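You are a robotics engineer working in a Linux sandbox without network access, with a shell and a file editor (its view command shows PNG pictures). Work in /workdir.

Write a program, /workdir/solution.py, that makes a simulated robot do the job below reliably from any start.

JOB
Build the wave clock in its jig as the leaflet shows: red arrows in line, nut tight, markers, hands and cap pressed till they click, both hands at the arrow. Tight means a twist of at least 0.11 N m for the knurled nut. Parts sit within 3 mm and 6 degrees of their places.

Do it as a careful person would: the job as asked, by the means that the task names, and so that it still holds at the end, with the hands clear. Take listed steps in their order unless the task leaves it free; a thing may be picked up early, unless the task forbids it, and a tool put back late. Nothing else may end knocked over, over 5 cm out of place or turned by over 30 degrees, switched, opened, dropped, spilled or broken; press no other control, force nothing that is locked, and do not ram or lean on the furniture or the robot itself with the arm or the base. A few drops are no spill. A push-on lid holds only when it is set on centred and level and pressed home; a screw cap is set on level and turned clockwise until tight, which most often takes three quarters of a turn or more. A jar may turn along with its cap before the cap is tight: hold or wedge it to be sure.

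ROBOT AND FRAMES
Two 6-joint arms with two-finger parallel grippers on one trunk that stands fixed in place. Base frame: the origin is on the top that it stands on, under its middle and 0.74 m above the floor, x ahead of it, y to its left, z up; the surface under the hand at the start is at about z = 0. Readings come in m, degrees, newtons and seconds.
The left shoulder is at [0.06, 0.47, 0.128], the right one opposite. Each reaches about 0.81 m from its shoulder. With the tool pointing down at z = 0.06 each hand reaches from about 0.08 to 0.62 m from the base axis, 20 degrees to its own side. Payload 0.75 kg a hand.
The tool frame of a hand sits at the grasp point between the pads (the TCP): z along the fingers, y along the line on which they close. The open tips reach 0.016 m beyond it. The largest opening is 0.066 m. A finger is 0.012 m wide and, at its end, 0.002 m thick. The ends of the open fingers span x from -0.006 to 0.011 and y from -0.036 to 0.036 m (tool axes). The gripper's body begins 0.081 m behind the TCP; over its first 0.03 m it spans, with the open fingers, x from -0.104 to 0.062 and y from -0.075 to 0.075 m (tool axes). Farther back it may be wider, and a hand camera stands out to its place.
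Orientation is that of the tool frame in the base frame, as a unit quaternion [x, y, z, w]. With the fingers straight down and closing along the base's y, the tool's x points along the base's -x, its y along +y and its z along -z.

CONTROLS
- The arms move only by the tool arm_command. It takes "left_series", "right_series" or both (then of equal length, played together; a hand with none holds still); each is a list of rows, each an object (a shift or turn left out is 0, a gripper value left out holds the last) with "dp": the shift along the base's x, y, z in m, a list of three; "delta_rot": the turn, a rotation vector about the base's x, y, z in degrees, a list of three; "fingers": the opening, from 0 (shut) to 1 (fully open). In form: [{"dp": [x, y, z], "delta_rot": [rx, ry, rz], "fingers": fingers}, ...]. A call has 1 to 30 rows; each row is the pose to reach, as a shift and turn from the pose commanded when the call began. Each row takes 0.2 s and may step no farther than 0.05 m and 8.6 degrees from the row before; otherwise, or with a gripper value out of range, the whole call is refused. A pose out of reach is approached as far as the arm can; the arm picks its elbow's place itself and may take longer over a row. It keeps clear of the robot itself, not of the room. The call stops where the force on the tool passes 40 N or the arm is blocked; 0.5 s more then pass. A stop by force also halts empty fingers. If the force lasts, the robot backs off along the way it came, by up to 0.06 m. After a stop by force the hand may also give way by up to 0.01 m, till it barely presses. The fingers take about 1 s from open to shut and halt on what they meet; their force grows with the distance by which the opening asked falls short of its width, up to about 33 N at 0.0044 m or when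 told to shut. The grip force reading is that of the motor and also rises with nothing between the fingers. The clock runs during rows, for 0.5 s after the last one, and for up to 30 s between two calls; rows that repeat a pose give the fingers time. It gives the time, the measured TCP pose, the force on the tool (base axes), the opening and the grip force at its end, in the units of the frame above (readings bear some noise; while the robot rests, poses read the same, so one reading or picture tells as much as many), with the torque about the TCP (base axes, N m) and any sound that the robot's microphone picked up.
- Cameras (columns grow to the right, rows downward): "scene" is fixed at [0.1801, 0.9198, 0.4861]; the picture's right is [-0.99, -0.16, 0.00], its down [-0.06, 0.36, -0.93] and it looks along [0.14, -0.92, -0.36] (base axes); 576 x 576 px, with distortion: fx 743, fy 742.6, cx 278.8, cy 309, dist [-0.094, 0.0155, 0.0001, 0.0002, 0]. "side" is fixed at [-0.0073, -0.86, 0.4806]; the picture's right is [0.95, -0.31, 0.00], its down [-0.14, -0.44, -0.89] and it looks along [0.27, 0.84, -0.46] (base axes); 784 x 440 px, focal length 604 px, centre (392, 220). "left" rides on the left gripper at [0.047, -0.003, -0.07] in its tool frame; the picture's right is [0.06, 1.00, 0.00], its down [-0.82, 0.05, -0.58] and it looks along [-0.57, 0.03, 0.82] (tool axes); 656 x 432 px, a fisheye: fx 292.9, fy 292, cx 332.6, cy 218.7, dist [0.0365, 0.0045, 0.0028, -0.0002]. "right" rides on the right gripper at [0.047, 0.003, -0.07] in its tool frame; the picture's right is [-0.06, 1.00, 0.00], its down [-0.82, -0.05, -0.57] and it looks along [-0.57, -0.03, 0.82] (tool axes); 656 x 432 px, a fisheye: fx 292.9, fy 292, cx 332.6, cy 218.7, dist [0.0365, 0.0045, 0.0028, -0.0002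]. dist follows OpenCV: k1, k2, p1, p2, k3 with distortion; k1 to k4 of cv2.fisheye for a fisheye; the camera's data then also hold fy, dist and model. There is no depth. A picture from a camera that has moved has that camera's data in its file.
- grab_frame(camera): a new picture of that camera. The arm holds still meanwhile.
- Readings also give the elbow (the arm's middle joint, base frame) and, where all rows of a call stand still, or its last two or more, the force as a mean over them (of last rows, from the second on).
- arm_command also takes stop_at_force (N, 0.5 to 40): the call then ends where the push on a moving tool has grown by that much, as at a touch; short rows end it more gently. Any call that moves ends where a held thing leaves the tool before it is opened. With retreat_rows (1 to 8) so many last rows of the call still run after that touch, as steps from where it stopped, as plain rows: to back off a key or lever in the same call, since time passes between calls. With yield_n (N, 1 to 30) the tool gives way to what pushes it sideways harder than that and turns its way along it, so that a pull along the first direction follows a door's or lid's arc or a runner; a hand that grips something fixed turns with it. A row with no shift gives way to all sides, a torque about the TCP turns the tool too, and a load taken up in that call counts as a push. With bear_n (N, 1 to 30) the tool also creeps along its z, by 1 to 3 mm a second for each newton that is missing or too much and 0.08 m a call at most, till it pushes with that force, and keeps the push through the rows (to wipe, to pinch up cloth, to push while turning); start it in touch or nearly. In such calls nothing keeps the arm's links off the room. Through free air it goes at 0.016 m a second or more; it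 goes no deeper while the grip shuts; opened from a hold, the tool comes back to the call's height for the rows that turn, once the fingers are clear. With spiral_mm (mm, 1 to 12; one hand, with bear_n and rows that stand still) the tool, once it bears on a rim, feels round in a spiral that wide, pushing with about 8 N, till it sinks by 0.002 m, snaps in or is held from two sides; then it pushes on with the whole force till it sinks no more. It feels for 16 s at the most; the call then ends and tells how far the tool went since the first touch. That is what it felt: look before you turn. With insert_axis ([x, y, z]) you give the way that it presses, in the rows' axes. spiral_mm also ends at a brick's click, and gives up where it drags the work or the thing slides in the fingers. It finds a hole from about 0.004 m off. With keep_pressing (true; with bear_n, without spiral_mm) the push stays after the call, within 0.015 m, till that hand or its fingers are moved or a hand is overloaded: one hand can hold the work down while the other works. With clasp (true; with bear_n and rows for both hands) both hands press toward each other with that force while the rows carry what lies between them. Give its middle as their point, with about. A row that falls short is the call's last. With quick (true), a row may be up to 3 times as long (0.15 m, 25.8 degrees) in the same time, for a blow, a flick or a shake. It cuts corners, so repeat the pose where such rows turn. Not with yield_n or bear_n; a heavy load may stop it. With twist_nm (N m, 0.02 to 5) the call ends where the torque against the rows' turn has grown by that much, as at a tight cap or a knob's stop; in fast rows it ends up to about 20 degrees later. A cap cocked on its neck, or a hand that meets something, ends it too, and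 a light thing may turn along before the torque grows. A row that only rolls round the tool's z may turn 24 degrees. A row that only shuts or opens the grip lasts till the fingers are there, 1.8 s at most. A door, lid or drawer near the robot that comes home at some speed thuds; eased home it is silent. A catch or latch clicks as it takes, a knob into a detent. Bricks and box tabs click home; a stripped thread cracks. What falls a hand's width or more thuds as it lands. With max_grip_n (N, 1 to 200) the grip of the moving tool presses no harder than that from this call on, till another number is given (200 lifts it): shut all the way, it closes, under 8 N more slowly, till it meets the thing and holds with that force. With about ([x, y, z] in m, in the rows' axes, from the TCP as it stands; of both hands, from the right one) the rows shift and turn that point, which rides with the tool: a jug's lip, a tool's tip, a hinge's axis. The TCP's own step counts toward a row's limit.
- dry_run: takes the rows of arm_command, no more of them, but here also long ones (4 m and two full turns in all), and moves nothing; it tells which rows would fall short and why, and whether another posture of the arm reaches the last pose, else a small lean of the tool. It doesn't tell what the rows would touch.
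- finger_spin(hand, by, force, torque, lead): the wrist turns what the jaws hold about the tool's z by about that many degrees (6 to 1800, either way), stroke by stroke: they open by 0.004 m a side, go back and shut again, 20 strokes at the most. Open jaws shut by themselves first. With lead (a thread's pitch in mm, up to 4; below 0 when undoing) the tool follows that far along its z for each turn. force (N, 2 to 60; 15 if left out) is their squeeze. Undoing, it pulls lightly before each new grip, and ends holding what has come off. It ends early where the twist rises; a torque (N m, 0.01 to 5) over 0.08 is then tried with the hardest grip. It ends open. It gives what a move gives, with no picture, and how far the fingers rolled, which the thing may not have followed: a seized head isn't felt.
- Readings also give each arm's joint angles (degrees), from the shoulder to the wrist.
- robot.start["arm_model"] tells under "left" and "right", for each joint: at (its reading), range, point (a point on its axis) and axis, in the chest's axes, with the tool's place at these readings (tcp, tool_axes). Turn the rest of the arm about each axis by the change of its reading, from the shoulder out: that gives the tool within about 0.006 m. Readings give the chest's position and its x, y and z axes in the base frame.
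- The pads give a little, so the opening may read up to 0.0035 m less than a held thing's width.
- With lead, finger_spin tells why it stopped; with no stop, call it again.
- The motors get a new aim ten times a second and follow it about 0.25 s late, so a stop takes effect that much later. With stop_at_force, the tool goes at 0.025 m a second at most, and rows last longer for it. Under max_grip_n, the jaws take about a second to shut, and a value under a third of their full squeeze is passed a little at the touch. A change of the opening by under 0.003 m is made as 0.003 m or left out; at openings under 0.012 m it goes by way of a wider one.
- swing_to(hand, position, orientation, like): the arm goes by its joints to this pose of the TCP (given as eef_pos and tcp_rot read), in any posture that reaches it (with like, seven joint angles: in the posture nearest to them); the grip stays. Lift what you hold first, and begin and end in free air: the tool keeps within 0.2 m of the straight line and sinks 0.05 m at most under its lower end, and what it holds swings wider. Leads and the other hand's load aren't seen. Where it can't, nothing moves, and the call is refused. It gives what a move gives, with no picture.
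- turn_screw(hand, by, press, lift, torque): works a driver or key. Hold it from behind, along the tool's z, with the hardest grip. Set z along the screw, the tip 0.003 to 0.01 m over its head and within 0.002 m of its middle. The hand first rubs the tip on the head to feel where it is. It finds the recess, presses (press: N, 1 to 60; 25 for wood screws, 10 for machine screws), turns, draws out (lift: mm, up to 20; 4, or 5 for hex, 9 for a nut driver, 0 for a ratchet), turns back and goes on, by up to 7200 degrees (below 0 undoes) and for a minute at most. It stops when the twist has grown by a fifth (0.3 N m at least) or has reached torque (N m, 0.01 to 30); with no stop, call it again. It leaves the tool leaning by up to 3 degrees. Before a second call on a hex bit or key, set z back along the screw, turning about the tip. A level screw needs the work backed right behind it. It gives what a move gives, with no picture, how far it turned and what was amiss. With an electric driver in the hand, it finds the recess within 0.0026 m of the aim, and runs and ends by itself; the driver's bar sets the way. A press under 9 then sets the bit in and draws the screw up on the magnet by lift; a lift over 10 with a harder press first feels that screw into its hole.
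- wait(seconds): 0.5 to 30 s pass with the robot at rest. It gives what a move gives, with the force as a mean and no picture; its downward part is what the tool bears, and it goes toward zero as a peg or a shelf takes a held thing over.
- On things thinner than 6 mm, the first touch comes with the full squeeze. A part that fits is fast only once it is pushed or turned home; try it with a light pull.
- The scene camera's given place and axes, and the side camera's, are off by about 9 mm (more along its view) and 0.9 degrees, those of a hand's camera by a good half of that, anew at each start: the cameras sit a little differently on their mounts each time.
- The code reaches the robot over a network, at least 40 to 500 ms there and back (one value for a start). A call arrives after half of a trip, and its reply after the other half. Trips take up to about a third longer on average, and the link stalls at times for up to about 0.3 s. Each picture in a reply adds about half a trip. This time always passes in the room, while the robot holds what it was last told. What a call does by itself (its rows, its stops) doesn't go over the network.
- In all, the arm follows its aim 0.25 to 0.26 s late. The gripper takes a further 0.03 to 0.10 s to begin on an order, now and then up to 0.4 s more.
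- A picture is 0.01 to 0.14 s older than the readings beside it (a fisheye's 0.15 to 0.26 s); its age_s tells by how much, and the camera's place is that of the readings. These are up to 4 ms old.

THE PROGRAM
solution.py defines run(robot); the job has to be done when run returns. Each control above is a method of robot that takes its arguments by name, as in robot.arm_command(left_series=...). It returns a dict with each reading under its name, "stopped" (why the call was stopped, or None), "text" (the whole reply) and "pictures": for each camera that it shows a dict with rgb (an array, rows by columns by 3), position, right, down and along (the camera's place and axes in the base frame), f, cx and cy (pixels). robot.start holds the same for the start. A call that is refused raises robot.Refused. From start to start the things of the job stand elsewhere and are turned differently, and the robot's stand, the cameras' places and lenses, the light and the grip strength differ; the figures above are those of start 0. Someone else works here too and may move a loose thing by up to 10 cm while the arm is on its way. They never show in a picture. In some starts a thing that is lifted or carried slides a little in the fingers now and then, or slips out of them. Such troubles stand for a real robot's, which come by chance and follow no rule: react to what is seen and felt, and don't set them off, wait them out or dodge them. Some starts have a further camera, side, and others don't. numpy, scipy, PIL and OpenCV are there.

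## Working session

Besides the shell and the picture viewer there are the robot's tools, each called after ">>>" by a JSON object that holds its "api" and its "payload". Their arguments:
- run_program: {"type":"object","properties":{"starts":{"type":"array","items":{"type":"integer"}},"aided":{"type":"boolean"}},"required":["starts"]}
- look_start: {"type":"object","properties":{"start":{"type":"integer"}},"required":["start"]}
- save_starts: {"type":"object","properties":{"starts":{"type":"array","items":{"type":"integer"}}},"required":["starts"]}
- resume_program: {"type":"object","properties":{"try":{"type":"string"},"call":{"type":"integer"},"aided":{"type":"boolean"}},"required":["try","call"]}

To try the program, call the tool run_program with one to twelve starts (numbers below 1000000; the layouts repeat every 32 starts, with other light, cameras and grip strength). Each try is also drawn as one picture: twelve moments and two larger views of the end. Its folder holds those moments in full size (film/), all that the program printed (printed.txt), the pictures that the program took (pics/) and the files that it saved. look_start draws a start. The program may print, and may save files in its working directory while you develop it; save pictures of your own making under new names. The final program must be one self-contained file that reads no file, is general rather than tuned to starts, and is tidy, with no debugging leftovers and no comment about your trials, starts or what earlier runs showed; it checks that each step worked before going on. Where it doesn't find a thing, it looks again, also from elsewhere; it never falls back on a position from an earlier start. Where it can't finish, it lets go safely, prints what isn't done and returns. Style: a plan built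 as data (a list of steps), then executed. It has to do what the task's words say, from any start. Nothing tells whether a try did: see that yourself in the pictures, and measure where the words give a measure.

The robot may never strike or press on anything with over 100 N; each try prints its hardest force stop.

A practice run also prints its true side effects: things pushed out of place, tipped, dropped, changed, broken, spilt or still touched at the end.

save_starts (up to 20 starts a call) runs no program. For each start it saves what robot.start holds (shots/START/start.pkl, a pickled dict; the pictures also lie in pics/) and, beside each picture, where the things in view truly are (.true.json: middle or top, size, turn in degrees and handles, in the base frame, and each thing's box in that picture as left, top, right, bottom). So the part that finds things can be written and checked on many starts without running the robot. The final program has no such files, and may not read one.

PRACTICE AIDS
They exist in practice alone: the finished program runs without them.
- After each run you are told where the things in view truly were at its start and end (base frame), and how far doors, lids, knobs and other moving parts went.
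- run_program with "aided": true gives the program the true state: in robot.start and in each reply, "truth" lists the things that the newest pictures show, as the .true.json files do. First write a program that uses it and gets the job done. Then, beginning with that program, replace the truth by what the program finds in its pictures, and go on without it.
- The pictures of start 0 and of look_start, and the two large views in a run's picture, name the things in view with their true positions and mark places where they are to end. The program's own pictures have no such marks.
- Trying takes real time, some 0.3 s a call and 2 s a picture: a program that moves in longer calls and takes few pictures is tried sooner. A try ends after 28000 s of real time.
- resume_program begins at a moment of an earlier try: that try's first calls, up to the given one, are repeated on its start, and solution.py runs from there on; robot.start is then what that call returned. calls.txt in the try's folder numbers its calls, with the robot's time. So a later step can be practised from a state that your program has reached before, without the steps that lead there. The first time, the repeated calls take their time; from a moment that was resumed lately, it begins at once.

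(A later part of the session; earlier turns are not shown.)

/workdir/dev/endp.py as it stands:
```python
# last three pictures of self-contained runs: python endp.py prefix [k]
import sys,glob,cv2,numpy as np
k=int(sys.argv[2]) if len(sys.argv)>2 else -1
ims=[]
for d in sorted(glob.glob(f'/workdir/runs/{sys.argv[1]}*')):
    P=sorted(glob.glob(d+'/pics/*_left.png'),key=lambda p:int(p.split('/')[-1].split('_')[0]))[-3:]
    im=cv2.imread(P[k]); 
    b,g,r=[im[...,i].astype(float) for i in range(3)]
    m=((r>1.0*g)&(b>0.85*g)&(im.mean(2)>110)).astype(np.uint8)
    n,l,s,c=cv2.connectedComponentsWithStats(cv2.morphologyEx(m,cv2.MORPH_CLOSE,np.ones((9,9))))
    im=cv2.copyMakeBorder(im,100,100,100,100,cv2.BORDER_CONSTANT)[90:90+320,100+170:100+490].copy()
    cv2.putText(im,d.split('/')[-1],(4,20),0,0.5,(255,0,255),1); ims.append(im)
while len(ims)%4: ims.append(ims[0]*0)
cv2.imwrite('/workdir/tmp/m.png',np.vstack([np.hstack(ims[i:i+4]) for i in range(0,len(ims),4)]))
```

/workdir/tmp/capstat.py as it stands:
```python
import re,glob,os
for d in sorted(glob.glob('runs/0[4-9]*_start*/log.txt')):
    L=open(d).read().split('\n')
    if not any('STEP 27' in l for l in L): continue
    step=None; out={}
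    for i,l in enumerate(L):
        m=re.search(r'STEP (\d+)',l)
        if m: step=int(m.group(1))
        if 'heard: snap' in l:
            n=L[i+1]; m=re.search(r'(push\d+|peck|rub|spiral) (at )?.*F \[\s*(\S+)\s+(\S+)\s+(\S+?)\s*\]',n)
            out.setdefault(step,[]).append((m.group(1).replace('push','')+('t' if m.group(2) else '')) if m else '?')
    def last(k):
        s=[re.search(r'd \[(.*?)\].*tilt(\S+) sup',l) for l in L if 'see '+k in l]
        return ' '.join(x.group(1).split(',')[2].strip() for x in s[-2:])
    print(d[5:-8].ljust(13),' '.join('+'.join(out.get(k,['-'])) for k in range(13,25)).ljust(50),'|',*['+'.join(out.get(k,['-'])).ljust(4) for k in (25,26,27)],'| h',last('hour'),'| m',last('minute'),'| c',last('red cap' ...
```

>>> {"api": "run_program", "payload": {"starts": [324,325,326,327,328,329,330,331,332,333,334,335]}}

```text
start 324: the program ran to its end; ended at 2433 s after 961 calls; force stops 0; side effects: none; picture: runs/063_start324/film.png
truly, at the start (base frame, m): clock movement middle [0.288, -0.407, 0.027], turned -147.0 degrees; poured clock dial middle [0.288, 0.282, 0.043], turned -117.0 degrees; rubber washer middle [0.473, -0.167, 0.018], turned -62.0 degrees; brass washer middle [0.501, -0.22, 0.017], turned -62.0 degrees; knurled nut middle [0.529, -0.273, 0.019], turned -62.0 degrees; large hour marker middle [0.244, -0.066, 0.008], turned -68.0 degrees; large hour marker middle [0.312, -0.174, 0.014], turned -87.0 degrees; large hour marker middle [0.287, -0.216, 0.008], turned -51.0 degrees; large hour marker middle [0.251, -0.135, 0.008], turned 177.0 degrees; small hour marker middle [0.223, 0.006, 0.008], turned 115.0 degrees; small hour marker middle [0.338, -0.097, 0.006], turned -176.0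 degrees; small hour marker middle [0.354, -0.212, 0.014], turned -87.0 degrees; small hour marker middle [0.356, -0.252, 0.014], turned -87.0 degrees; small hour marker middle [0.39, -0.13, 0.014], turned -87.0 degrees; small hour marker middle [0.392, -0.17, 0.014], turned -87.0 degrees; small hour marker middle [0.394, -0.21, 0.014], turned -87.0 degrees
truly, at the end (base frame, m): clock movement middle [0.36, 0.05, 0.057], turned -90.0 degrees; poured clock dial middle [0.35, 0.05, 0.052], turned -91.0 degrees; rubber washer middle [0.35, 0.05, 0.048], turned -34.0 degrees; brass washer middle [0.35, 0.05, 0.056], turned -36.0 degrees; knurled nut middle [0.349, 0.05, 0.059], turned -46.0 degrees; large hour marker middle [0.446, 0.048, 0.057], turned -70.0 degrees; large hour marker middle [0.254, 0.052, 0.057], turned -59.0 degrees; large hour marker middle [0.352, 0.146, 0.057], turned 82.0 degrees; large hour marker middle [0.348, -0.046, 0.057], turned 176.0 degrees; small hour marker middle [0.301, -0.032, 0.057], turned 103.0 degrees; small hour marker middle [0.397, -0.034, 0.057], turned 159.0 degrees; small hour marker middle [0.268, 0.1, 0.057], turned -73.0 degrees; small hour marker middle [0.434, 0.097, 0.057], turned -14.0 degrees; small hour marker middle [0.432, 0.001, 0.057], turned -73.0 degrees; small hour marker middle [0.266, 0.004, 0.057], turned -57.0 degrees; small hour marker middle [0.304, 0.134, 0.057], turned -88.0 degrees
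#105 Setback: the clock movement is no longer where it was seen.
#556 Setback: the right arm has no way to [ 0.118 -0.079  0.015].
all done, call 958

start 325: the program ran to its end; ended at 2375 s after 935 calls; force stops 0; side effects: none; picture: runs/063_start325/film.png
truly, at the start (base frame, m): clock movement middle [0.24, -0.382, 0.027], turned 56.0 degrees; poured clock dial middle [0.284, 0.268, 0.043], turned -98.0 degrees; rubber washer middle [0.453, -0.184, 0.018], turned -90.0 degrees; brass washer middle [0.453, -0.244, 0.017], turned -90.0 degrees; knurled nut middle [0.453, -0.304, 0.019], turned -90.0 degrees; large hour marker middle [0.129, -0.116, 0.008], turned -116.0 degrees; large hour marker middle [0.271, -0.178, 0.014], turned -91.0 degrees; large hour marker middle [0.27, -0.218, 0.014], turned -91.0 degrees; large hour marker middle [0.269, -0.258, 0.014], turned -91.0 degrees; small hour marker middle [0.199, -0.072, 0.008], turned 59.0 degrees; small hour marker middle [0.223, -0.027, 0.008], turned 116.0 degrees; small hour marker middle [0.31, -0.219, 0.014], turned -91.0 degrees; small hour marker middle [0.309, -0.259, 0.014], turned -91.0 degrees; small hour marker middle [0.349, 0.001, 0.014], turned 149.0 degrees; small hour marker middle [0.351, -0.18, 0.014], turned -91.0 degrees; small hour marker middle [0.35, -0.22, 0.014], turned -91.0 degrees
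truly, at the end (base frame, m): clock movement middle [0.36, 0.05, 0.057], turned -90.0 degrees; poured clock dial middle [0.35, 0.049, 0.052], turned -91.0 degrees; rubber washer middle [0.349, 0.05, 0.048], turned -52.0 degrees; brass washer middle [0.35, 0.049, 0.056], turned -53.0 degrees; knurled nut middle [0.349, 0.05, 0.059], turned -49.0 degrees; large hour marker middle [0.254, 0.05, 0.057], turned -117.0 degrees; large hour marker middle [0.446, 0.048, 0.057], turned -137.0 degrees; large hour marker middle [0.348, -0.047, 0.057], turned -76.0 degrees; large hour marker middle [0.351, 0.145, 0.057], turned 18.0 degrees; small hour marker middle [0.266, 0.002, 0.057], turned 58.0 degrees; small hour marker middle [0.301, -0.033, 0.057], turned 115.0 degrees; small hour marker middle [0.267, 0.098, 0.057], turned -77.0 degrees; small hour marker middle [0.434, 0.096, 0.057], turned -17.0 degrees; small hour marker middle [0.432, 0.0, 0.057], turned 136.0 degrees; small hour marker middle [0.397, -0.035, 0.057], turned -77.0 degrees; small hour marker middle [0.303, 0.133, 0.057], turned -107.0 degrees
#465 Setback: the large marker is no longer where it was seen.
all done, call 932

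start 326: the program ran to its end; ended at 2279 s after 898 calls; force stops 0; side effects: none; picture: runs/063_start326/film.png
truly, at the start (base frame, m): clock movement middle [0.287, -0.346, 0.027], turned -15.0 degrees; poured clock dial middle [0.278, 0.329, 0.043], turned -115.0 degrees; rubber washer middle [0.41, -0.145, 0.018], turned -90.0 degrees; brass washer middle [0.41, -0.205, 0.017], turned -90.0 degrees; knurled nut middle [0.41, -0.265, 0.019], turned -90.0 degrees; large hour marker middle [0.163, -0.083, 0.008], turned 75.0 degrees; large hour marker middle [0.252, -0.17, 0.014], turned -90.0 degrees; large hour marker middle [0.102, -0.148, 0.008], turned -138.0 degrees; large hour marker middle [0.166, -0.303, 0.008], turned -93.0 degrees; small hour marker middle [0.384, -0.087, 0.008], turned -11.0 degrees; small hour marker middle [0.292, -0.17, 0.014], turned -90.0 degrees; small hour marker middle [0.292, -0.21, 0.014], turned -90.0 degrees; small hour marker middle [0.292, -0.25, 0.014], turned -90.0 degrees; small hour marker middle [0.37, -0.133, 0.006], turned 96.0 degrees; small hour marker middle [0.332, -0.17, 0.014], turned -90.0 degrees; small hour marker middle [0.332, -0.21, 0.014], turned -90.0 degrees
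truly, at the end (base frame, m): clock movement middle [0.36, 0.05, 0.057], turned -90.0 degrees; poured clock dial middle [0.35, 0.05, 0.052], turned -89.0 degrees; rubber washer middle [0.35, 0.05, 0.048], turned -58.0 degrees; brass washer middle [0.35, 0.05, 0.056], turned -52.0 degrees; knurled nut middle [0.349, 0.05, 0.059], turned -84.0 degrees; large hour marker middle [0.352, -0.046, 0.057], turned 47.0 degrees; large hour marker middle [0.446, 0.052, 0.057], turned -58.0 degrees; large hour marker middle [0.254, 0.048, 0.057], turned -151.0 degrees; large hour marker middle [0.347, 0.146, 0.057], turned -16.0 degrees; small hour marker middle [0.434, 0.004, 0.057], turned -39.0 degrees; small hour marker middle [0.304, -0.034, 0.057], turned -74.0 degrees; small hour marker middle [0.266, 0.096, 0.057], turned -45.0 degrees; small hour marker middle [0.396, 0.134, 0.057], turned -14.0 degrees; small hour marker middle [0.4, -0.032, 0.057], turned 56.0 degrees; small hour marker middle [0.268, 0.0, 0.057], turned -75.0 degrees; small hour marker middle [0.3, 0.132, 0.057], turned -30.0 degrees
all done, call 895

start 327: the program ran to its end; ended at 2281 s after 847 calls; force stops 0; side effects: none; picture: runs/063_start327/film.png
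truly, at the start (base frame, m): clock movement middle [0.312, -0.411, 0.027], turned 35.0 degrees; poured clock dial middle [0.262, 0.298, 0.043], turned -95.0 degrees; rubber washer middle [0.407, -0.141, 0.018], turned -88.0 degrees; brass washer middle [0.409, -0.201, 0.017], turned -88.0 degrees; knurled nut middle [0.41, -0.261, 0.019], turned -88.0 degrees; large hour marker middle [0.095, -0.017, 0.008], turned -29.0 degrees; large hour marker middle [0.252, -0.17, 0.014], turned -90.0 degrees; large hour marker middle [0.21, -0.12, 0.008], turned -91.0 degrees; large hour marker middle [0.136, -0.248, 0.008], turned -51.0 degrees; small hour marker middle [0.292, -0.13, 0.014], turned -90.0 degrees; small hour marker middle [0.292, -0.17, 0.014], turned -90.0 degrees; small hour marker middle [0.292, -0.21, 0.014], turned -90.0 degrees; small hour marker middle [0.277, -0.316, 0.008], turned -36.0 degrees; small hour marker middle [0.394, -0.067, 0.008], turned 31.0 degrees; small hour marker middle [0.332, -0.17, 0.014], turned -90.0 degrees; small hour marker middle [0.332, -0.21, 0.014], turned -90.0 degrees
truly, at the end (base frame, m): clock movement middle [0.36, 0.05, 0.057], turned -90.0 degrees; poured clock dial middle [0.349, 0.049, 0.052], turned -91.0 degrees; rubber washer middle [0.349, 0.05, 0.048], turned -53.0 degrees; brass washer middle [0.35, 0.049, 0.056], turned -54.0 degrees; knurled nut middle [0.349, 0.05, 0.059], turned -60.0 degrees; large hour marker middle [0.253, 0.051, 0.057], turned -44.0 degrees; large hour marker middle [0.348, -0.047, 0.057], turned -91.0 degrees; large hour marker middle [0.445, 0.048, 0.057], turned -62.0 degrees; large hour marker middle [0.351, 0.145, 0.057], turned -5.0 degrees; small hour marker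 middle [0.432, 0.0, 0.057], turned -90.0 degrees; small hour marker middle [0.3, -0.033, 0.057], turned -76.0 degrees; small hour marker middle [0.267, 0.098, 0.057], turned -61.0 degrees; small hour marker middle [0.433, 0.096, 0.057], turned 53.0 degrees; small hour marker middle [0.396, -0.035, 0.057], turned -29.0 degrees; small hour marker middle [0.266, 0.002, 0.057], turned -76.0 degrees; small hour marker middle [0.303, 0.133, 0.057], turned -9.0 degrees
all done, call 844

start 328: the program ran to its end; ended at 2166 s after 896 calls; force stops 0; side effects: none; picture: runs/063_start328/film.png
truly, at the start (base frame, m): clock movement middle [0.648, -0.284, 0.027], turned -136.0 degrees; poured clock dial middle [0.254, 0.246, 0.043], turned -93.0 degrees; rubber washer middle [0.41, -0.145, 0.018], turned -90.0 degrees; brass washer middle [0.41, -0.205, 0.017], turned -90.0 degrees; knurled nut middle [0.41, -0.265, 0.019], turned -90.0 degrees; large hour marker middle [0.2, 0.05, 0.008], turned -69.0 degrees; large hour marker middle [0.252, -0.17, 0.014], turned -90.0 degrees; large hour marker middle [0.189, -0.218, 0.008], turned -24.0 degrees; large hour marker middle [0.097, -0.259, 0.008], turned -131.0 degrees; small hour marker middle [0.292, -0.13, 0.014], turned -90.0 degrees; small hour marker middle [0.292, -0.17, 0.014], turned -90.0 degrees; small hour marker middle [0.292, -0.21, 0.014], turned -90.0 degrees; small hour marker middle [0.292, -0.25, 0.014], turned -90.0 degrees; small hour marker middle [0.237, -0.09, 0.008], turned 26.0 degrees; small hour marker middle [0.332, -0.17, 0.014], turned -90.0 degrees; small hour marker middle [0.332, -0.21, 0.014], turned -90.0 degrees
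truly, at the end (base frame, m): clock movement middle [0.361, 0.05, 0.057], turned -90.0 degrees; poured clock dial middle [0.35, 0.049, 0.052], turned -89.0 degrees; rubber washer middle [0.349, 0.05, 0.048], turned -58.0 degrees; brass washer middle [0.35, 0.049, 0.056], turned -48.0 degrees; knurled nut middle [0.35, 0.049, 0.059], turned -67.0 degrees; large hour marker middle [0.446, 0.051, 0.057], turned -54.0 degrees; large hour marker middle [0.352, -0.047, 0.057], turned -89.0 degrees; large hour marker middle [0.254, 0.047, 0.057], turned -9.0 degrees; large hour marker middle [0.348, 0.145, 0.057], turned -71.0 degrees; small hour marker middle [0.434, 0.003, 0.057], turned -104.0 degrees; small hour marker middle [0.268, -0.001, 0.057], turned -75.0 degrees; small hour marker middle [0.266, 0.095, 0.057], turned -45.0 degrees; small hour marker middle [0.396, 0.133, 0.057], turned 0.0 degrees; small hour marker middle [0.304, -0.035, 0.057], turned 28.0 degrees; small hour marker middle [0.4, -0.033, 0.057], turned -88.0 degrees; small hour marker middle [0.3, 0.131, 0.057], turned -13.0 degrees
all done, call 893

start 329: the program ran to its end; ended at 1838 s after 781 calls; force stops 0; side effects: none; picture: runs/063_start329/film.png
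truly, at the start (base frame, m): clock movement middle [0.231, -0.349, 0.027], turned -53.0 degrees; poured clock dial middle [0.28, 0.288, 0.043], turned -106.0 degrees; rubber washer middle [0.331, -0.125, 0.018], turned -93.0 degrees; brass washer middle [0.328, -0.185, 0.017], turned -93.0 degrees; knurled nut middle [0.325, -0.245, 0.019], turned -93.0 degrees; large hour marker middle [0.094, -0.094, 0.008], turned 155.0 degrees; large hour marker middle [0.112, -0.013, 0.008], turned -27.0 degrees; large hour marker middle [0.058, -0.242, 0.008], turned -75.0 degrees; large hour marker middle [0.099, -0.179, 0.008], turned -120.0 degrees; small hour marker middle [0.199, -0.133, 0.014], turned -85.0 degrees; small hour marker middle [0.202, -0.172, 0.014], turned -85.0 degrees; small hour marker middle [0.206, -0.212, 0.014], turned -85.0 degrees; small hour marker middle [0.209, -0.252, 0.014], turned -85.0 degrees; small hour marker middle [0.239, -0.129, 0.014], turned -85.0 degrees; small hour marker middle [0.242, -0.169, 0.014], turned -85.0 degrees; small hour marker middle [0.245, -0.209, 0.014], turned -85.0 degrees
truly, at the end (base frame, m): clock movement middle [0.26, 0.049, 0.057], turned -90.0 degrees; poured clock dial middle [0.249, 0.05, 0.052], turned -90.0 degrees; rubber washer middle [0.25, 0.049, 0.048], turned -47.0 degrees; brass washer middle [0.249, 0.049, 0.056], turned -38.0 degrees; knurled nut middle [0.249, 0.049, 0.059], turned -53.0 degrees; large hour marker middle [0.249, -0.046, 0.057], turned 125.0 degrees; large hour marker middle [0.345, 0.049, 0.057], turned -30.0 degrees; large hour marker middle [0.249, 0.146, 0.057], turned -134.0 degrees; large hour marker middle [0.153, 0.05, 0.057], turned -120.0 degrees; small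 hour marker middle [0.297, -0.034, 0.057], turned -86.0 degrees; small hour marker middle [0.201, -0.033, 0.057], turned -71.0 degrees; small hour marker middle [0.166, 0.098, 0.057], turned -102.0 degrees; small hour marker middle [0.332, 0.097, 0.057], turned -130.0 degrees; small hour marker middle [0.332, 0.001, 0.057], turned -85.0 degrees; small hour marker middle [0.166, 0.002, 0.057], turned -72.0 degrees; small hour marker middle [0.201, 0.133, 0.057], turned -101.0 degrees
all done, call 779

start 330: the program ran to its end; ended at 1753 s after 754 calls; force stops 0; side effects: none; picture: runs/063_start330/film.png
truly, at the start (base frame, m): clock movement middle [0.275, -0.44, 0.027], turned -171.0 degrees; poured clock dial middle [0.302, 0.242, 0.043], turned -93.0 degrees; rubber washer middle [0.393, -0.171, 0.018], turned -97.0 degrees; brass washer middle [0.385, -0.231, 0.017], turned -97.0 degrees; knurled nut middle [0.377, -0.29, 0.019], turned -97.0 degrees; large hour marker middle [0.095, -0.024, 0.008], turned -171.0 degrees; large hour marker middle [0.142, -0.075, 0.008], turned -44.0 degrees; large hour marker middle [0.217, -0.303, 0.014], turned -91.0 degrees; large hour marker middle [0.077, -0.22, 0.008], turned -59.0 degrees; small hour marker middle [0.258, -0.224, 0.014], turned -91.0 degrees; small hour marker middle [0.244, -0.145, 0.008], turned 48.0 degrees; small hour marker middle [0.257, -0.304, 0.014], turned -91.0 degrees; small hour marker middle [0.256, -0.344, 0.014], turned -91.0 degrees; small hour marker middle [0.436, -0.067, 0.008], turned -128.0 degrees; small hour marker middle [0.298, -0.265, 0.014], turned -91.0 degrees; small hour marker middle [0.297, -0.305, 0.014], turned -91.0 degrees
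truly, at the end (base frame, m): clock movement middle [0.31, -0.001, 0.057], turned -90.0 degrees; poured clock dial middle [0.3, -0.001, 0.052], turned -92.0 degrees; rubber washer middle [0.299, 0.0, 0.048], turned -53.0 degrees; brass washer middle [0.3, -0.001, 0.056], turned -64.0 degrees; knurled nut middle [0.299, -0.001, 0.059], turned -57.0 degrees; large hour marker middle [0.296, -0.097, 0.057], turned 127.0 degrees; large hour marker middle [0.396, -0.005, 0.057], turned -61.0 degrees; large hour marker middle [0.303, 0.095, 0.057], turned -108.0 degrees; large hour marker middle [0.204, 0.002, 0.057], turned -76.0 degrees; small hour marker middle [0.249, -0.082, 0.057], turned -78.0 degrees; small hour marker middle [0.345, -0.086, 0.057], turned 46.0 degrees; small hour marker middle [0.218, 0.05, 0.057], turned -64.0 degrees; small hour marker middle [0.385, 0.044, 0.057], turned -93.0 degrees; small hour marker middle [0.381, -0.052, 0.057], turned -130.0 degrees; small hour marker middle [0.215, -0.046, 0.057], turned -64.0 degrees; small hour marker middle [0.255, 0.084, 0.057], turned -78.0 degrees
all done, call 751

start 331: the program ran to its end; ended at 2214 s after 868 calls; force stops 0; side effects: none; picture: runs/063_start331/film.png
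truly, at the start (base frame, m): clock movement middle [0.231, -0.407, 0.027], turned -62.0 degrees; poured clock dial middle [0.27, 0.347, 0.043], turned -101.0 degrees; rubber washer middle [0.369, -0.097, 0.018], turned -90.0 degrees; brass washer middle [0.369, -0.157, 0.017], turned -90.0 degrees; knurled nut middle [0.369, -0.217, 0.019], turned -90.0 degrees; large hour marker middle [0.17, -0.023, 0.008], turned -47.0 degrees; large hour marker middle [0.066, -0.124, 0.008], turned 82.0 degrees; large hour marker middle [0.202, -0.16, 0.014], turned -90.0 degrees; large hour marker middle [0.127, -0.09, 0.008], turned -27.0 degrees; small hour marker middle [0.242, -0.08, 0.014], turned -90.0 degrees; small hour marker middle [0.242, -0.12, 0.014], turned -90.0 degrees; small hour marker middle [0.242, -0.16, 0.014], turned -90.0 degrees; small hour marker middle [0.101, -0.126, 0.008], turned 109.0 degrees; small hour marker middle [0.218, -0.016, 0.008], turned 82.0 degrees; small hour marker middle [0.409, -0.032, 0.008], turned 138.0 degrees; small hour marker middle [0.282, -0.16, 0.014], turned -90.0 degrees
truly, at the end (base frame, m): clock movement middle [0.31, 0.1, 0.057], turned -90.0 degrees; poured clock dial middle [0.3, 0.099, 0.052], turned -89.0 degrees; rubber washer middle [0.299, 0.099, 0.048], turned -53.0 degrees; brass washer middle [0.299, 0.099, 0.056], turned -30.0 degrees; knurled nut middle [0.299, 0.1, 0.059], turned -36.0 degrees; large hour marker middle [0.396, 0.1, 0.057], turned -17.0 degrees; large hour marker middle [0.298, 0.195, 0.057], turned 127.0 degrees; large hour marker middle [0.301, 0.003, 0.057], turned -90.0 degrees; large hour marker middle [0.204, 0.098, 0.057], turned -12.0 degrees; small hour marker middle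 [0.349, 0.016, 0.057], turned -105.0 degrees; small hour marker middle [0.217, 0.05, 0.057], turned -75.0 degrees; small hour marker middle [0.251, 0.182, 0.057], turned -104.0 degrees; small hour marker middle [0.216, 0.146, 0.057], turned 140.0 degrees; small hour marker middle [0.253, 0.015, 0.057], turned -18.0 degrees; small hour marker middle [0.383, 0.052, 0.057], turned 138.0 degrees; small hour marker middle [0.347, 0.183, 0.057], turned -91.0 degrees
#147 Setback: the movement does not lie flat in the pocket.
all done, call 866

start 332: the program ran to its end; ended at 2522 s after 1067 calls; force stops 0; side effects: none; picture: runs/063_start332/film.png
truly, at the start (base frame, m): clock movement middle [0.249, -0.315, 0.027], turned 20.0 degrees; poured clock dial middle [0.305, 0.4, 0.043], turned -106.0 degrees; rubber washer middle [0.368, -0.097, 0.018], turned -90.0 degrees; brass washer middle [0.367, -0.157, 0.017], turned -90.0 degrees; knurled nut middle [0.367, -0.217, 0.019], turned -90.0 degrees; large hour marker middle [0.134, 0.019, 0.008], turned 58.0 degrees; large hour marker middle [0.202, -0.12, 0.014], turned -90.0 degrees; large hour marker middle [0.053, -0.092, 0.008], turned -91.0 degrees; large hour marker middle [0.202, -0.2, 0.014], turned -90.0 degrees; small hour marker middle [0.171, 0.028, 0.008], turned 164.0 degrees; small hour marker middle [0.242, -0.12, 0.014], turned -90.0 degrees; small hour marker middle [0.242, -0.16, 0.014], turned -90.0 degrees; small hour marker middle [0.242, -0.2, 0.014], turned -90.0 degrees; small hour marker middle [0.213, -0.037, 0.008], turned -113.0 degrees; small hour marker middle [0.406, -0.01, 0.008], turned 130.0 degrees; small hour marker middle [0.282, -0.16,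 0.014], turned -90.0 degrees
truly, at the end (base frame, m): clock movement middle [0.31, 0.1, 0.057], turned -90.0 degrees; poured clock dial middle [0.3, 0.099, 0.052], turned -89.0 degrees; rubber washer middle [0.299, 0.1, 0.048], turned -59.0 degrees; brass washer middle [0.3, 0.099, 0.056], turned -52.0 degrees; knurled nut middle [0.299, 0.1, 0.059], turned -64.0 degrees; large hour marker middle [0.396, 0.1, 0.057], turned 88.0 degrees; large hour marker middle [0.301, 0.003, 0.057], turned -105.0 degrees; large hour marker middle [0.204, 0.098, 0.057], turned -76.0 degrees; large hour marker middle [0.299, 0.195, 0.057], turned -15.0 degrees; small hour marker middle [0.252, 0.015, 0.057], turned 179.0 degrees; small hour marker middle [0.217, 0.05, 0.057], turned -74.0 degrees; small hour marker middle [0.216, 0.146, 0.057], turned -130.0 degrees; small hour marker middle [0.382, 0.148, 0.057], turned -15.0 degrees; small hour marker middle [0.348, 0.016, 0.057], turned -98.0 degrees; small hour marker middle [0.383, 0.052, 0.057], turned 116.0 degrees; small hour marker middle [0.347, 0.183, 0.057], turned -89.0 degrees
#709 Setback: the small marker has not clicked home.
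#760 Setback: the small marker is no longer where it was seen.
all done, call 1065

start 333: the program ran to its end; ended at 2087 s after 892 calls; force stops 0; side effects: none; picture: runs/063_start333/film.png
truly, at the start (base frame, m): clock movement middle [0.246, -0.304, 0.027], turned 165.0 degrees; poured clock dial middle [0.282, 0.318, 0.043], turned -92.0 degrees; rubber washer middle [0.373, -0.123, 0.018], turned -75.0 degrees; brass washer middle [0.389, -0.181, 0.017], turned -75.0 degrees; knurled nut middle [0.404, -0.239, 0.019], turned -75.0 degrees; large hour marker middle [0.123, -0.068, 0.008], turned -94.0 degrees; large hour marker middle [0.174, -0.116, 0.008], turned 107.0 degrees; large hour marker middle [0.085, -0.096, 0.008], turned -126.0 degrees; large hour marker middle [0.007, -0.165, 0.008], turned 129.0 degrees; small hour marker middle [0.242, -0.08, 0.014], turned -90.0 degrees; small hour marker middle [0.242, -0.12, 0.014], turned -90.0 degrees; small hour marker middle [0.242, -0.16, 0.014], turned -90.0 degrees; small hour marker middle [0.242, -0.2, 0.014], turned -90.0 degrees; small hour marker middle [0.263, -0.041, 0.008], turned -109.0 degrees; small hour marker middle [0.282, -0.12, 0.014], turned -90.0 degrees; small hour marker middle [0.282, -0.16, 0.014], turned -90.0 degrees
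truly, at the end (base frame, m): clock movement middle [0.31, 0.099, 0.057], turned -90.0 degrees; poured clock dial middle [0.299, 0.099, 0.052], turned -91.0 degrees; rubber washer middle [0.299, 0.099, 0.048], turned -61.0 degrees; brass washer middle [0.299, 0.099, 0.056], turned -38.0 degrees; knurled nut middle [0.299, 0.099, 0.059], turned -32.0 degrees; large hour marker middle [0.297, 0.003, 0.057], turned -59.0 degrees; large hour marker middle [0.395, 0.096, 0.057], turned -4.0 degrees; large hour marker middle [0.203, 0.101, 0.057], turned -97.0 degrees; large hour marker middle [0.302, 0.195, 0.057], turned 37.0 degrees; small hour marker middle [0.345, 0.015, 0.057], turned -106.0 degrees; small hour marker middle [0.249, 0.017, 0.057], turned -76.0 degrees; small hour marker middle [0.217, 0.149, 0.057], turned -121.0 degrees; small hour marker middle [0.384, 0.145, 0.057], turned -16.0 degrees; small hour marker middle [0.381, 0.049, 0.057], turned -67.0 degrees; small hour marker middle [0.215, 0.053, 0.057], turned -76.0 degrees; small hour marker middle [0.253, 0.183, 0.057], turned -30.0 degrees
#421 Setback: the large marker is no longer where it was seen.
all done, call 890

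start 334: the program ran to its end; ended at 2324 s after 920 calls; force stops 0; side effects: none; picture: runs/063_start334/film.png
truly, at the start (base frame, m): clock movement middle [0.112, -0.289, 0.027], turned 28.0 degrees; poured clock dial middle [0.348, 0.346, 0.043], turned -129.0 degrees; rubber washer middle [0.425, -0.162, 0.018], turned -83.0 degrees; brass washer middle [0.432, -0.222, 0.017], turned -83.0 degrees; knurled nut middle [0.44, -0.281, 0.019], turned -83.0 degrees; large hour marker middle [0.178, -0.015, 0.008], turned 127.0 degrees; large hour marker middle [0.111, -0.149, 0.008], turned -62.0 degrees; large hour marker middle [0.252, -0.21, 0.014], turned -90.0 degrees; large hour marker middle [0.193, -0.244, 0.008], turned 62.0 degrees; small hour marker middle [0.292, -0.13, 0.014], turned -90.0 degrees; small hour marker middle [0.237, -0.035, 0.008], turned 136.0 degrees; small hour marker middle [0.292, -0.21, 0.014], turned -90.0 degrees; small hour marker middle [0.292, -0.25, 0.014], turned -90.0 degrees; small hour marker middle [0.303, 0.069, 0.014], turned -174.0 degrees; small hour marker middle [0.332, -0.17, 0.014], turned -90.0 degrees; small hour marker middle [0.332, -0.21, 0.014], turned -90.0 degrees
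truly, at the end (base frame, m): clock movement middle [0.36, 0.051, 0.057], turned -90.0 degrees; poured clock dial middle [0.35, 0.05, 0.052], turned -90.0 degrees; rubber washer middle [0.35, 0.051, 0.048], turned -53.0 degrees; brass washer middle [0.35, 0.05, 0.056], turned -53.0 degrees; knurled nut middle [0.349, 0.051, 0.059], turned -56.0 degrees; large hour marker middle [0.446, 0.05, 0.057], turned 158.0 degrees; large hour marker middle [0.254, 0.051, 0.057], turned -62.0 degrees; large hour marker middle [0.35, -0.046, 0.057], turned -90.0 degrees; large hour marker middle [0.35, 0.146, 0.057], turned 137.0 degrees; small hour marker middle [0.433, 0.002, 0.057], turned -105.0 degrees; small hour marker middle [0.302, -0.033, 0.057], turned 152.0 degrees; small hour marker middle [0.267, 0.099, 0.057], turned -61.0 degrees; small hour marker middle [0.433, 0.098, 0.057], turned 0.0 degrees; small hour marker middle [0.267, 0.003, 0.057], turned 126.0 degrees; small hour marker middle [0.398, -0.033, 0.057], turned -89.0 degrees; small hour marker middle [0.398, 0.133, 0.057], turned 0.0 degrees
all done, call 917

start 335: the program ran to its end; ended at 2376 s after 999 calls; force stops 0; side effects: none; picture: runs/063_start335/film.png
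truly, at the start (base frame, m): clock movement middle [0.099, -0.228, 0.027], turned -115.0 degrees; poured clock dial middle [0.306, 0.408, 0.043], turned -132.0 degrees; rubber washer middle [0.395, -0.126, 0.018], turned -92.0 degrees; brass washer middle [0.393, -0.186, 0.017], turned -92.0 degrees; knurled nut middle [0.391, -0.246, 0.019], turned -92.0 degrees; large hour marker middle [0.132, 0.077, 0.008], turned -88.0 degrees; large hour marker middle [0.098, 0.038, 0.008], turned -114.0 degrees; large hour marker middle [0.178, -0.143, 0.008], turned 3.0 degrees; large hour marker middle [0.171, -0.18, 0.008], turned 94.0 degrees; small hour marker middle [0.247, 0.13, 0.014], turned 73.0 degrees; small hour marker middle [0.18, 0.01, 0.008], turned -129.0 degrees; small hour marker middle [0.243, -0.163, 0.014], turned -101.0 degrees; small hour marker middle [0.235, -0.202, 0.014], turned -101.0 degrees; small hour marker middle [0.297, -0.092, 0.014], turned -101.0 degrees; small hour marker middle [0.29, -0.131, 0.014], turned -101.0 degrees; small hour marker middle [0.282, -0.171, 0.014], turned -101.0 degrees
truly, at the end (base frame, m): clock movement middle [0.31, 0.1, 0.057], turned -90.0 degrees; poured clock dial middle [0.299, 0.099, 0.052], turned -91.0 degrees; rubber washer middle [0.299, 0.1, 0.048], turned -48.0 degrees; brass washer middle [0.299, 0.099, 0.056], turned -48.0 degrees; knurled nut middle [0.299, 0.1, 0.059], turned -47.0 degrees; large hour marker middle [0.395, 0.098, 0.057], turned -59.0 degrees; large hour marker middle [0.203, 0.1, 0.057], turned -85.0 degrees; large hour marker middle [0.298, 0.003, 0.057], turned -112.0 degrees; large hour marker middle [0.301, 0.195, 0.057], turned 67.0 degrees; small hour marker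 middle [0.346, 0.015, 0.057], turned -14.0 degrees; small hour marker middle [0.25, 0.017, 0.057], turned -131.0 degrees; small hour marker middle [0.217, 0.148, 0.057], turned -134.0 degrees; small hour marker middle [0.383, 0.146, 0.057], turned -27.0 degrees; small hour marker middle [0.382, 0.05, 0.057], turned -88.0 degrees; small hour marker middle [0.216, 0.052, 0.057], turned -87.0 degrees; small hour marker middle [0.253, 0.183, 0.057], turned -42.0 degrees
#496 Setback: the large marker is no longer where it was seen.
#517 Setback: the right arm was stopped: out of reach.
#524 Setback: the right arm was stopped: out of reach.
all done, call 997
```

```bash
cd /workdir; python3 tmp/capstat.py | grep "^063"; grep -h "All parts" runs/063*/printed.txt; cd dev; rm -f ../tmp/m.png; python3 endp.py 063 0 && ls -l ../tmp/m.png
```

```text
063_start324  12 20 12 12 12 12 12 12 peck 12 12 12              | 12   12   ?    | h 0.3 | m -0.4 | c 1.5 0.6
063_start325  12 12 12 12 12 12 20 12 12 12 12 12                | 20   20   20   | h 0.8 | m 0.6 | c 0.5
063_start326  12 12 peck 12 12 12 12 12 12 12 20 12              | 12   12   20   | h -0.5 | m 0.7 | c 0.3
063_start327  12 20 12 12 12 20 20 20 20 12 12 12                | 12   12   12   | h 0.1 | m 0.6 | c 0.6
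063_start328  12 12 12 12 peck 12 12 20 20 12 12t 12             | 12   12   12   | h 0.3 | m 0.3 | c 0.6
063_start329  12 12 peck 12 peck 12 20 12 12 peck 12 12          | 12   20   20   | h 0.5 | m 0.4 | c 0.7
063_start330  12 12 12 12 ? 12 12 20 12 12 12 20                 | 20   12   26   | h 0.5 | m 0.4 | c 0.3
063_start331  12 12 12 20 12 12 12 12 20+? 20 12 12              | 12   12   26   | h 0.0 | m 0.2 | c 0.1
063_start332  12 12 12 12 20 3 12 12 20 12 12 12                 | 12   12   20   | h 0.5 | m 0.6 | c 1.0
063_start333  12 12 12 12 12 12 12 12 20 20 12 12                | 12   12   20   | h 0.8 | m 0.6 | c 0.2
063_start334  12 12 peck 12 12 12 peck 12 12 12 12 20            | 12   12   20   | h 0.3 | m 0.5 | c 0.4
063_start335  12 12 12 12 20 12 20 12 12 20 12 12                | 12   12   20t  | h 0.4 | m 0.2 | c 1.8 0.4
-rw-r--r-- 1 agent agent 2048432 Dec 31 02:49 ../tmp/m.png
```

View /workdir/tmp/m.png

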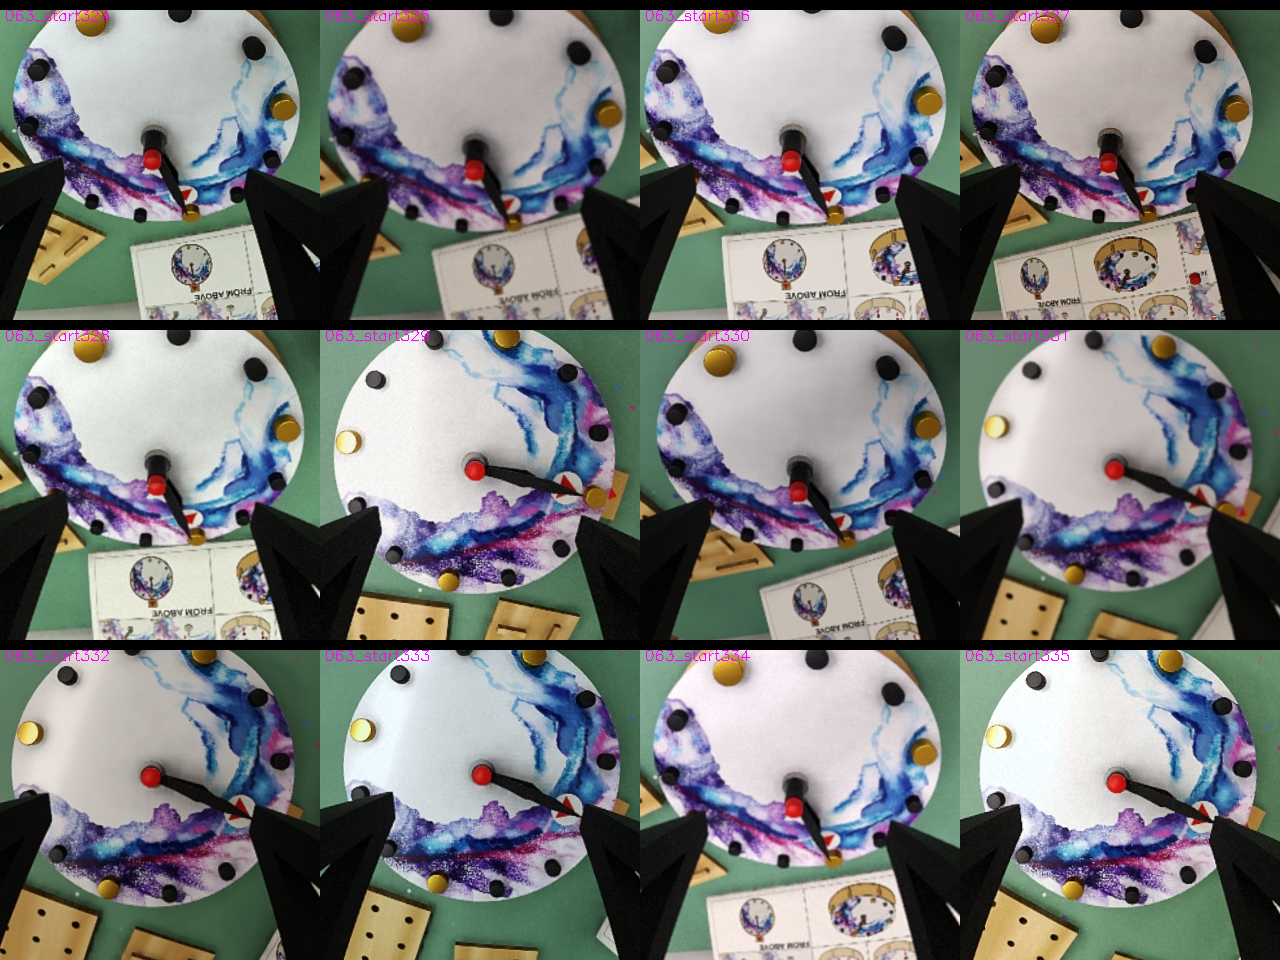

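```bash
cd /workdir; echo "--331"; grep -n "does not lie flat" -B12 -A14 runs/063_start331/log.txt | cut -c1-200; awk '/STEP 21/,/STEP 22/' runs/063_start331/log.txt | grep -v "fit refit" | cut -c1-170; echo "--332"; grep -n "has not clicked" -B32 -A32 runs/063_start332/log.txt | grep -v "fit refit" | cut -c1-190
```

```text
--331
27-#133   take w 0.0547 cpu0.2
28-#135   fit measure_load clock movement d [0.2, 0.1, 0.0] [ 0.2  0.1 -0. ] sup 0.72/201 -> [0.2, 0.1, 0.0]
29-#135   fit refit jig_shape d [0.3, 0.1, 0.3] [ 0. -0.  0.] sup 0.57/56 -> [300.5, 96.0, 0.3] yaw-0.3 tilt0.0
30-#135   fit refit jig_shape d [0.4, 0.1, 0.3] [-0.   0.  -1.9] sup 0.48/48 -> [300.6, 96.0, 0.3] yaw0.8 tilt0.0
31-#135   fit refit jig_shape d [0.4, 0.1, 0.3] [-0.  -0.   0.9] sup 0.49/49 -> [300.6, 96.0, 0.3] yaw-2.5 tilt0.0
32-#135   fit refit jig_shape d [0.3, 0.1, 0.3] [-0.   0.  -0.3] sup 0.41/41 -> [300.5, 96.0, 0.2] yaw5.3 tilt0.0
33-#135   fit refit jig_shape d [0.4, 0.1, 0.3] [-0.   0.   0.4] sup 0.47/45 -> [300.6, 96.0, 0.3] yaw-5.9 tilt0.0
34-#135   fit refit jig_shape d [0.3, 0.1, 0.3] [-0.   0.  -0.3] sup 0.40/40 -> [300.5, 96.0, 0.2] yaw8.4 tilt0.0
35-#135   fit refit jig_shape d [0.4, 0.1, 0.3] [-0.   0.  -0.1] sup 0.46/44 -> [300.6, 96.0, 0.3] yaw-9.4 tilt0.0
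36-#140   let_go [299.8, 96.2, 30.9] yaw-0.5 tilt0.4 miss [-0.7, 0.4, -0.6]
37-#147   fit fit_movement shaft d [-0.4, 0.6, 1.1] [-0.3 -1.3  0. ] sup 0.68/62 -> [300.2, 96.6, 31.1] yaw-0.3 tilt1.4
38-#147   fit fit_movement shaft d [-0.4, 0.8, -2.7] [-0.5 -2.   0. ] sup 0.70/63 -> [300.1, 96.7, 32.2] yaw-0.3 tilt2.0
39:#147 PRINT Setback: the movement does not lie flat in the pocket.
40-#147 RECOVER
41-#151   examine clock movement 0.76 [299.8, 96.6, 30.0] yaw-0.4 tilt0.1 d [-0.2, -0.1, -2.2]
42-#151   plan_move clock movement [299.8, 96.6, 30.0] yaw-0.4 tilt0.1 left gripyaw  lean 0/0 depth 0.5 to jig [300.5, 96.0, 31.5] yaw-0.3 tilt0.0 q [ 58.  23.  92.  -2.  65. -33.] [ 58.  24.  91.  -2
43-#153   fit take clock movement d [-0.3, -0.6, 0.0] [-0.  -0.  -0.1] sup 0.45/125 -> [299.6, 96.0, 30.0] yaw-0.5 tilt0.1
44-#156   take w 0.0547 cpu0.3
45-#158   fit measure_load clock movement d [0.2, 0.1, 0.4] [ 0.2  0.1 -0. ] sup 0.69/191 -> [0.2, 0.1, 0.4]
46-#158   fit refit jig_shape d [-0.1, -0.1, 0.2] [ 0. -0.  0.] sup 0.54/55 -> [300.4, 95.8, 0.2] yaw-0.3 tilt0.0
47-#158   fit refit jig_shape d [-0.0, -0.1, 0.2] [-0.  -0.  -0.9] sup 0.46/46 -> [300.5, 95.8, 0.2] yaw1.8 tilt0.0
48-#158   fit refit jig_shape d [0.0, -0.1, 0.2] [-0.   0.   0.9] sup 0.51/49 -> [300.5, 95.8, 0.2] yaw-2.4 tilt0.0
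49-#158   fit refit jig_shape d [0.0, -0.1, 0.2] [-0.   0.  -1.1] sup 0.43/43 -> [300.5, 95.8, 0.2] yaw4.6 tilt0.0
50-#158   fit refit jig_shape d [0.0, -0.1, 0.2] [-0.   0.   0.4] sup 0.47/45 -> [300.5, 95.8, 0.2] yaw-5.9 tilt0.0
51-#158   fit refit jig_shape d [-0.0, -0.1, 0.2] [-0.  -0.   0.3] sup 0.40/40 -> [300.5, 95.8, 0.1] yaw9.0 tilt0.0
52-#158   fit refit jig_shape d [-0.0, -0.1, 0.2] [-0.   0.   0.2] sup 0.46/44 -> [300.5, 95.8, 0.2] yaw-9.1 tilt0.0
53-#164   let_go [299.8, 96.2, 30.6] yaw-0.5 tilt0.1 miss [-0.6, 0.4, -0.9]
#618 STEP 21 marker clicked in at 7
#622   examine small marker 0.81 [99.8, -129.9, 5.3] yaw-0.0 tilt0.0 d [-0.0, 0.2, -0.1]
#622   plan_move small marker [99.8, -129.9, 5.3] yaw-0.0 tilt0.0 left gripyaw  lean 15/15 depth 2.5 to dial [216.3, 142.2, 55.0] yaw-59.9 tilt0.0 q [86. 47. 58. -1. 61. 
#625   fit take small marker d [-0.3, 0.5, 0.0] [ 0. -0. -0.] sup 0.89/59 -> [99.5, -129.3, 5.3] yaw-0.0 tilt0.0
#629   take w 0.0114 cpu0.2
#631   fit measure_load small marker d [-0.0, 0.1, 0.6] [ 0.  -0.9  0. ] sup 0.87/26 -> [-0.0, 0.1, 0.6]
#638     peck [0.1, 0.9, 2.0] [-0.1 -0.1  0.2] F [-0.4  1.6 -0.8] w 0.0114
#639     push12 [0.1, 0.9, 1.1] [-0.1 -0.   0.1] F [ 1.2 -2.9 11. ] w 0.0114
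#640   NOTE left None ['heard: snap'] at [216.4, 143.6, 73.1] w 0.0114
#640     push20 [0.1, 1.0, 0.2] [-0.1 -0.   0. ] F [ 2.3 -4.8 17.9] w 0.0114
#641   NOTE left None ['heard: pop'] at [216.5, 143.8, 73.2] w 0.0114
#641     push3 [0.2, 1.1, 0.3] [-0.  0. -0.] F [-0.8  0.8  2.6] w 0.0114
#642   fit measure_load small marker d [-0.1, -0.0, 0.2] [ 0.  -0.7  0. ] sup 0.77/24 -> [-0.1, -0.0, 0.2]
#642   let_go [216.4, 143.9, 55.4] yaw-59.4 tilt0.8 miss [-0.0, 1.4, 0.4]
#643   NOTE left None ['heard: snap'] at [216.4, 143.8, 73.2] w 0.0163
#645 DONE 21 clock 1675.4
#645 STEP 22 marker clicked in at 8
--332
239-#633   fit measure_load small marker d [0.0, -0.0, 0.1] [ 0. -0. -0.] sup 0.97/31 -> [0.0, -0.0, 0.1]
241-#640     peck [-0.1, -0.7, 1.7] [ 0.1  0.2 -0.1] F [ 0.4 -0.7 -0.7] w 0.0115
242-#641   NOTE right None ['heard: snap'] at [225.3, 50.2, 72.0] w 0.0115
243-#641     push12 [-0.1, -0.2, 0.2] [ 0.2  0.1 -0.2] F [-0.2 -1.1  8.3] w 0.0115
244-#642     push3 [-0.0, -0.2, 0.2] [ 0.1  0.2 -0.1] F [-0.4 -0.3 -0.3] w 0.0115
245-#642   let_go [224.7, 47.8, 55.2] yaw75.2 tilt0.2 miss [-0.0, -0.2, 0.2]
246-#645 DONE 20 clock 1558.1
247-#645 STEP 21 marker clicked in at 7
249-#649   examine small marker 0.97 [249.6, -203.6, 11.9] yaw0.0 tilt0.0 d [-0.3, -0.6, -0.1]
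250-#649   examine small marker 0.95 [289.3, -163.3, 12.0] yaw0.0 tilt0.0 d [-0.1, -1.1, 0.0]
251-#649   examine small marker 0.96 [249.3, -163.7, 12.0] yaw0.0 tilt0.0 d [-0.1, 0.0, 0.0]
252-#649   plan_move small marker [249.3, -163.7, 12.0] yaw0.0 tilt0.0 right gripyaw  lean 25/25 depth 1.5 to dial [224.3, 144.2, 55.0] yaw75.3 tilt0.0 q [ 46.   6. 128.  36.  40. -81.] [75.
253-#651   fit take small marker d [0.0, -0.1, -0.0] [ 0. -0.  0.] sup 0.99/71 -> [249.3, -163.8, 12.0] yaw0.0 tilt0.0
254-#654   take w 0.0112 cpu0.1
255-#656   fit measure_load small marker d [0.2, -0.0, 0.2] [ 0.  -0.7 -0. ] sup 0.79/30 -> [0.2, -0.0, 0.2]
257-#662     peck [-0.0, 0.8, 5.3] [ 0.5 -0.1 -0.2] F [0.1 0.3 4. ] w 0.0112
258-#670     peck [0.9, 1.6, 5.3] [ 0.6  0.  -0.2] F [1.5 4.1 4. ] w 0.0112
259-#678     peck [0.2, -0.2, 5.2] [ 0.6 -0.1 -0.1] F [2.1 3.8 4. ] w 0.0115
260-#683     peck [0.1, 0.4, 4.9] [ 0.6  0.2 -0.1] F [-0.8 -4.   2.1] w 0.0115
261-#689     peck [-0.1, -1.0, 5.3] [0.3 0.  0.1] F [-1.2 -7.3  0.7] w 0.0115
262-#690   NOTE right None ['the right tool went since the first touch: [0.0002, 0.0025, -0.005]'] at [224.3, 145.5, 74.3] w 0.0115
263-#690     spiral [0.5, 3.2, -0.7] [ 0.4 -0.6 -0.2] F [ -2.2 -12.5  12.3] w 0.0115
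264-#691     push12 [0.6, 3.5, -0.8] [-0.1 -0.2  0.1] F [-0.6 -3.2 21.9] w 0.0115
265-#692     push3 [0.7, 3.6, -0.9] [-0.2 -0.   0.1] F [ -2.7 -17.5  14. ] w 0.0115
266-#693   fit measure_load small marker d [0.0, 0.0, 2.2] [-0.   0.1 -0. ] sup 0.42/14 -> [0.0, 0.0, 2.2]
267-#693   let_go [225.0, 147.7, 56.3] yaw75.4 tilt0.3 miss [0.7, 3.6, 1.3]
268-#706     push12 at [225.4, 145.1, 62.8] F [2.  4.  9.1]
269-#707     push0 at [225.1, 145.2, 62.7] F [ 1.7  7.8 -1.8]
270-#709   press height -4.8 cpu0.2
271:#709 PRINT Setback: the small marker has not clicked home.
272-#709 RECOVER
273-#716   examine small marker 1.02 [224.3, 145.4, 55.1] yaw0.0 tilt0.0 d [-0.0, 1.2, 0.1]
274-#716   plan_move small marker [224.3, 145.4, 55.1] yaw0.0 tilt0.0 left gripyaw  lean 0/0 depth 3.5 to dial [224.3, 144.2, 55.0] yaw-59.7 tilt0.0 q [ 64.   9. 110.  -2.  64.   4.] [ 64.  
275-#718   fit take small marker d [-0.3, -0.1, 0.0] [ 0.  0. -0.] sup 1.00/62 -> [224.1, 145.3, 55.1] yaw0.0 tilt0.0
276-#724   take w 0.0115 cpu0.1
277-#726   fit measure_load small marker d [0.1, 0.0, 1.1] [-0.  0. -0.] sup 0.90/28 -> [0.1, 0.0, 1.1]
279-#729     peck [0.1, 0.6, 1.8] [-0.2 -0.1 -0.2] F [ 0.   0.4 -2.2] w 0.0115
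280-#730     push12 [0.1, 0.6, 0.8] [-0.3 -0.1 -0.2] F [ 0.4 -0.3 11.8] w 0.0115
281-#731   NOTE left None ['heard: snap'] at [226.5, 142.9, 71.1] w 0.0115
282-#731     push20 [0.5, 0.3, -0.1] [-0.4 -0.1 -0.1] F [ 2.3 -4.3 18.3] w 0.0115
283-#732     push3 [0.3, 0.1, -0.2] [-0.2 -0.  -0.1] F [ 0.  -0.1  1.6] w 0.0115
284-#732   let_go [224.6, 145.6, 54.8] yaw-59.5 tilt0.2 miss [0.3, 0.1, -0.2]
285-#735 DONE 21 clock 1741.8
286-#735 STEP 22 marker clicked in at 8
287-#740   examine small marker 0.82 [321.4, -150.9, 5.9] yaw0.0 tilt0.0 d [0.0, -0.0, -0.1]
288-#740   examine small marker 0.93 [289.2, -163.3, 12.0] yaw0.0 tilt0.0 d [-0.1, -0.0, -0.0]
289-#740   plan_move small marker [321.4, -150.9, 5.9] yaw0.0 tilt0.0 dial NONE cpu0.1
290-#740   plan_move small marker [321.4, -150.9, 5.9] yaw0.0 tilt0.0 right gripyaw  lean 0/0 depth 6.0 to table [115.0, -75.0, 6.3] yaw90.0 tilt0.0 q [ 50.  21. 102.   0.  58.  55.] [ 82.  
291-#742   fit take small marker d [-0.2, -0.0, -0.0] [ 0. -0. -0.] sup 0.98/63 -> [321.2, -150.9, 5.9] yaw0.0 tilt0.0
292-#746   take w 0.0115 cpu0.1
293-#748   fit measure_load small marker d [0.1, -0.1, -0.3] [0.  0.1 0. ] sup 1.00/31 -> [0.1, -0.1, -0.3]
294-#750   let_go [114.6, -75.8, 7.1] yaw90.0 tilt0.1 miss [-0.4, -0.7, 0.8]
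295-#757   examine small marker 0.78 [114.8, -76.1, 5.8] yaw0.0 tilt0.1 d [-0.2, -1.1, -0.5]
296-#757   plan_move small marker [114.8, -76.1, 5.8] yaw0.0 tilt0.1 left gripyaw  lean 5/5 depth 3.5 to dial [259.1, 181.2, 55.0] yaw-59.5 tilt0.0 q [84. 43. 64. -1. 71. -6.] [ 56.   4. 117
297-#760   fit take small marker d [0.0, 0.0, 0.0] [0. 0. 0.] sup 0.00/0 -> [114.8, -76.1, 5.8] yaw0.0 tilt0.1
298-#760 PRINT Setback: the small marker is no longer where it was seen.
299-#760 RECOVER
300-#767   examine small marker 0.03 [114.8, -76.1, 5.8] yaw0.0 tilt0.1 d [0.0, 0.0, 0.0]
301-#780   examine small marker 0.70 [157.9, -13.0, 6.6] yaw-146.9 tilt90.0 d [-3.2, -3.9, -3.4]
302-#780   plan_move small marker [157.9, -13.0, 6.6] yaw-146.9 tilt90.0 dial NONE cpu0.1
303-#780   plan_move small marker [157.9, -13.0, 6.6] yaw-146.9 tilt90.0 rack NONE cpu0.2
```

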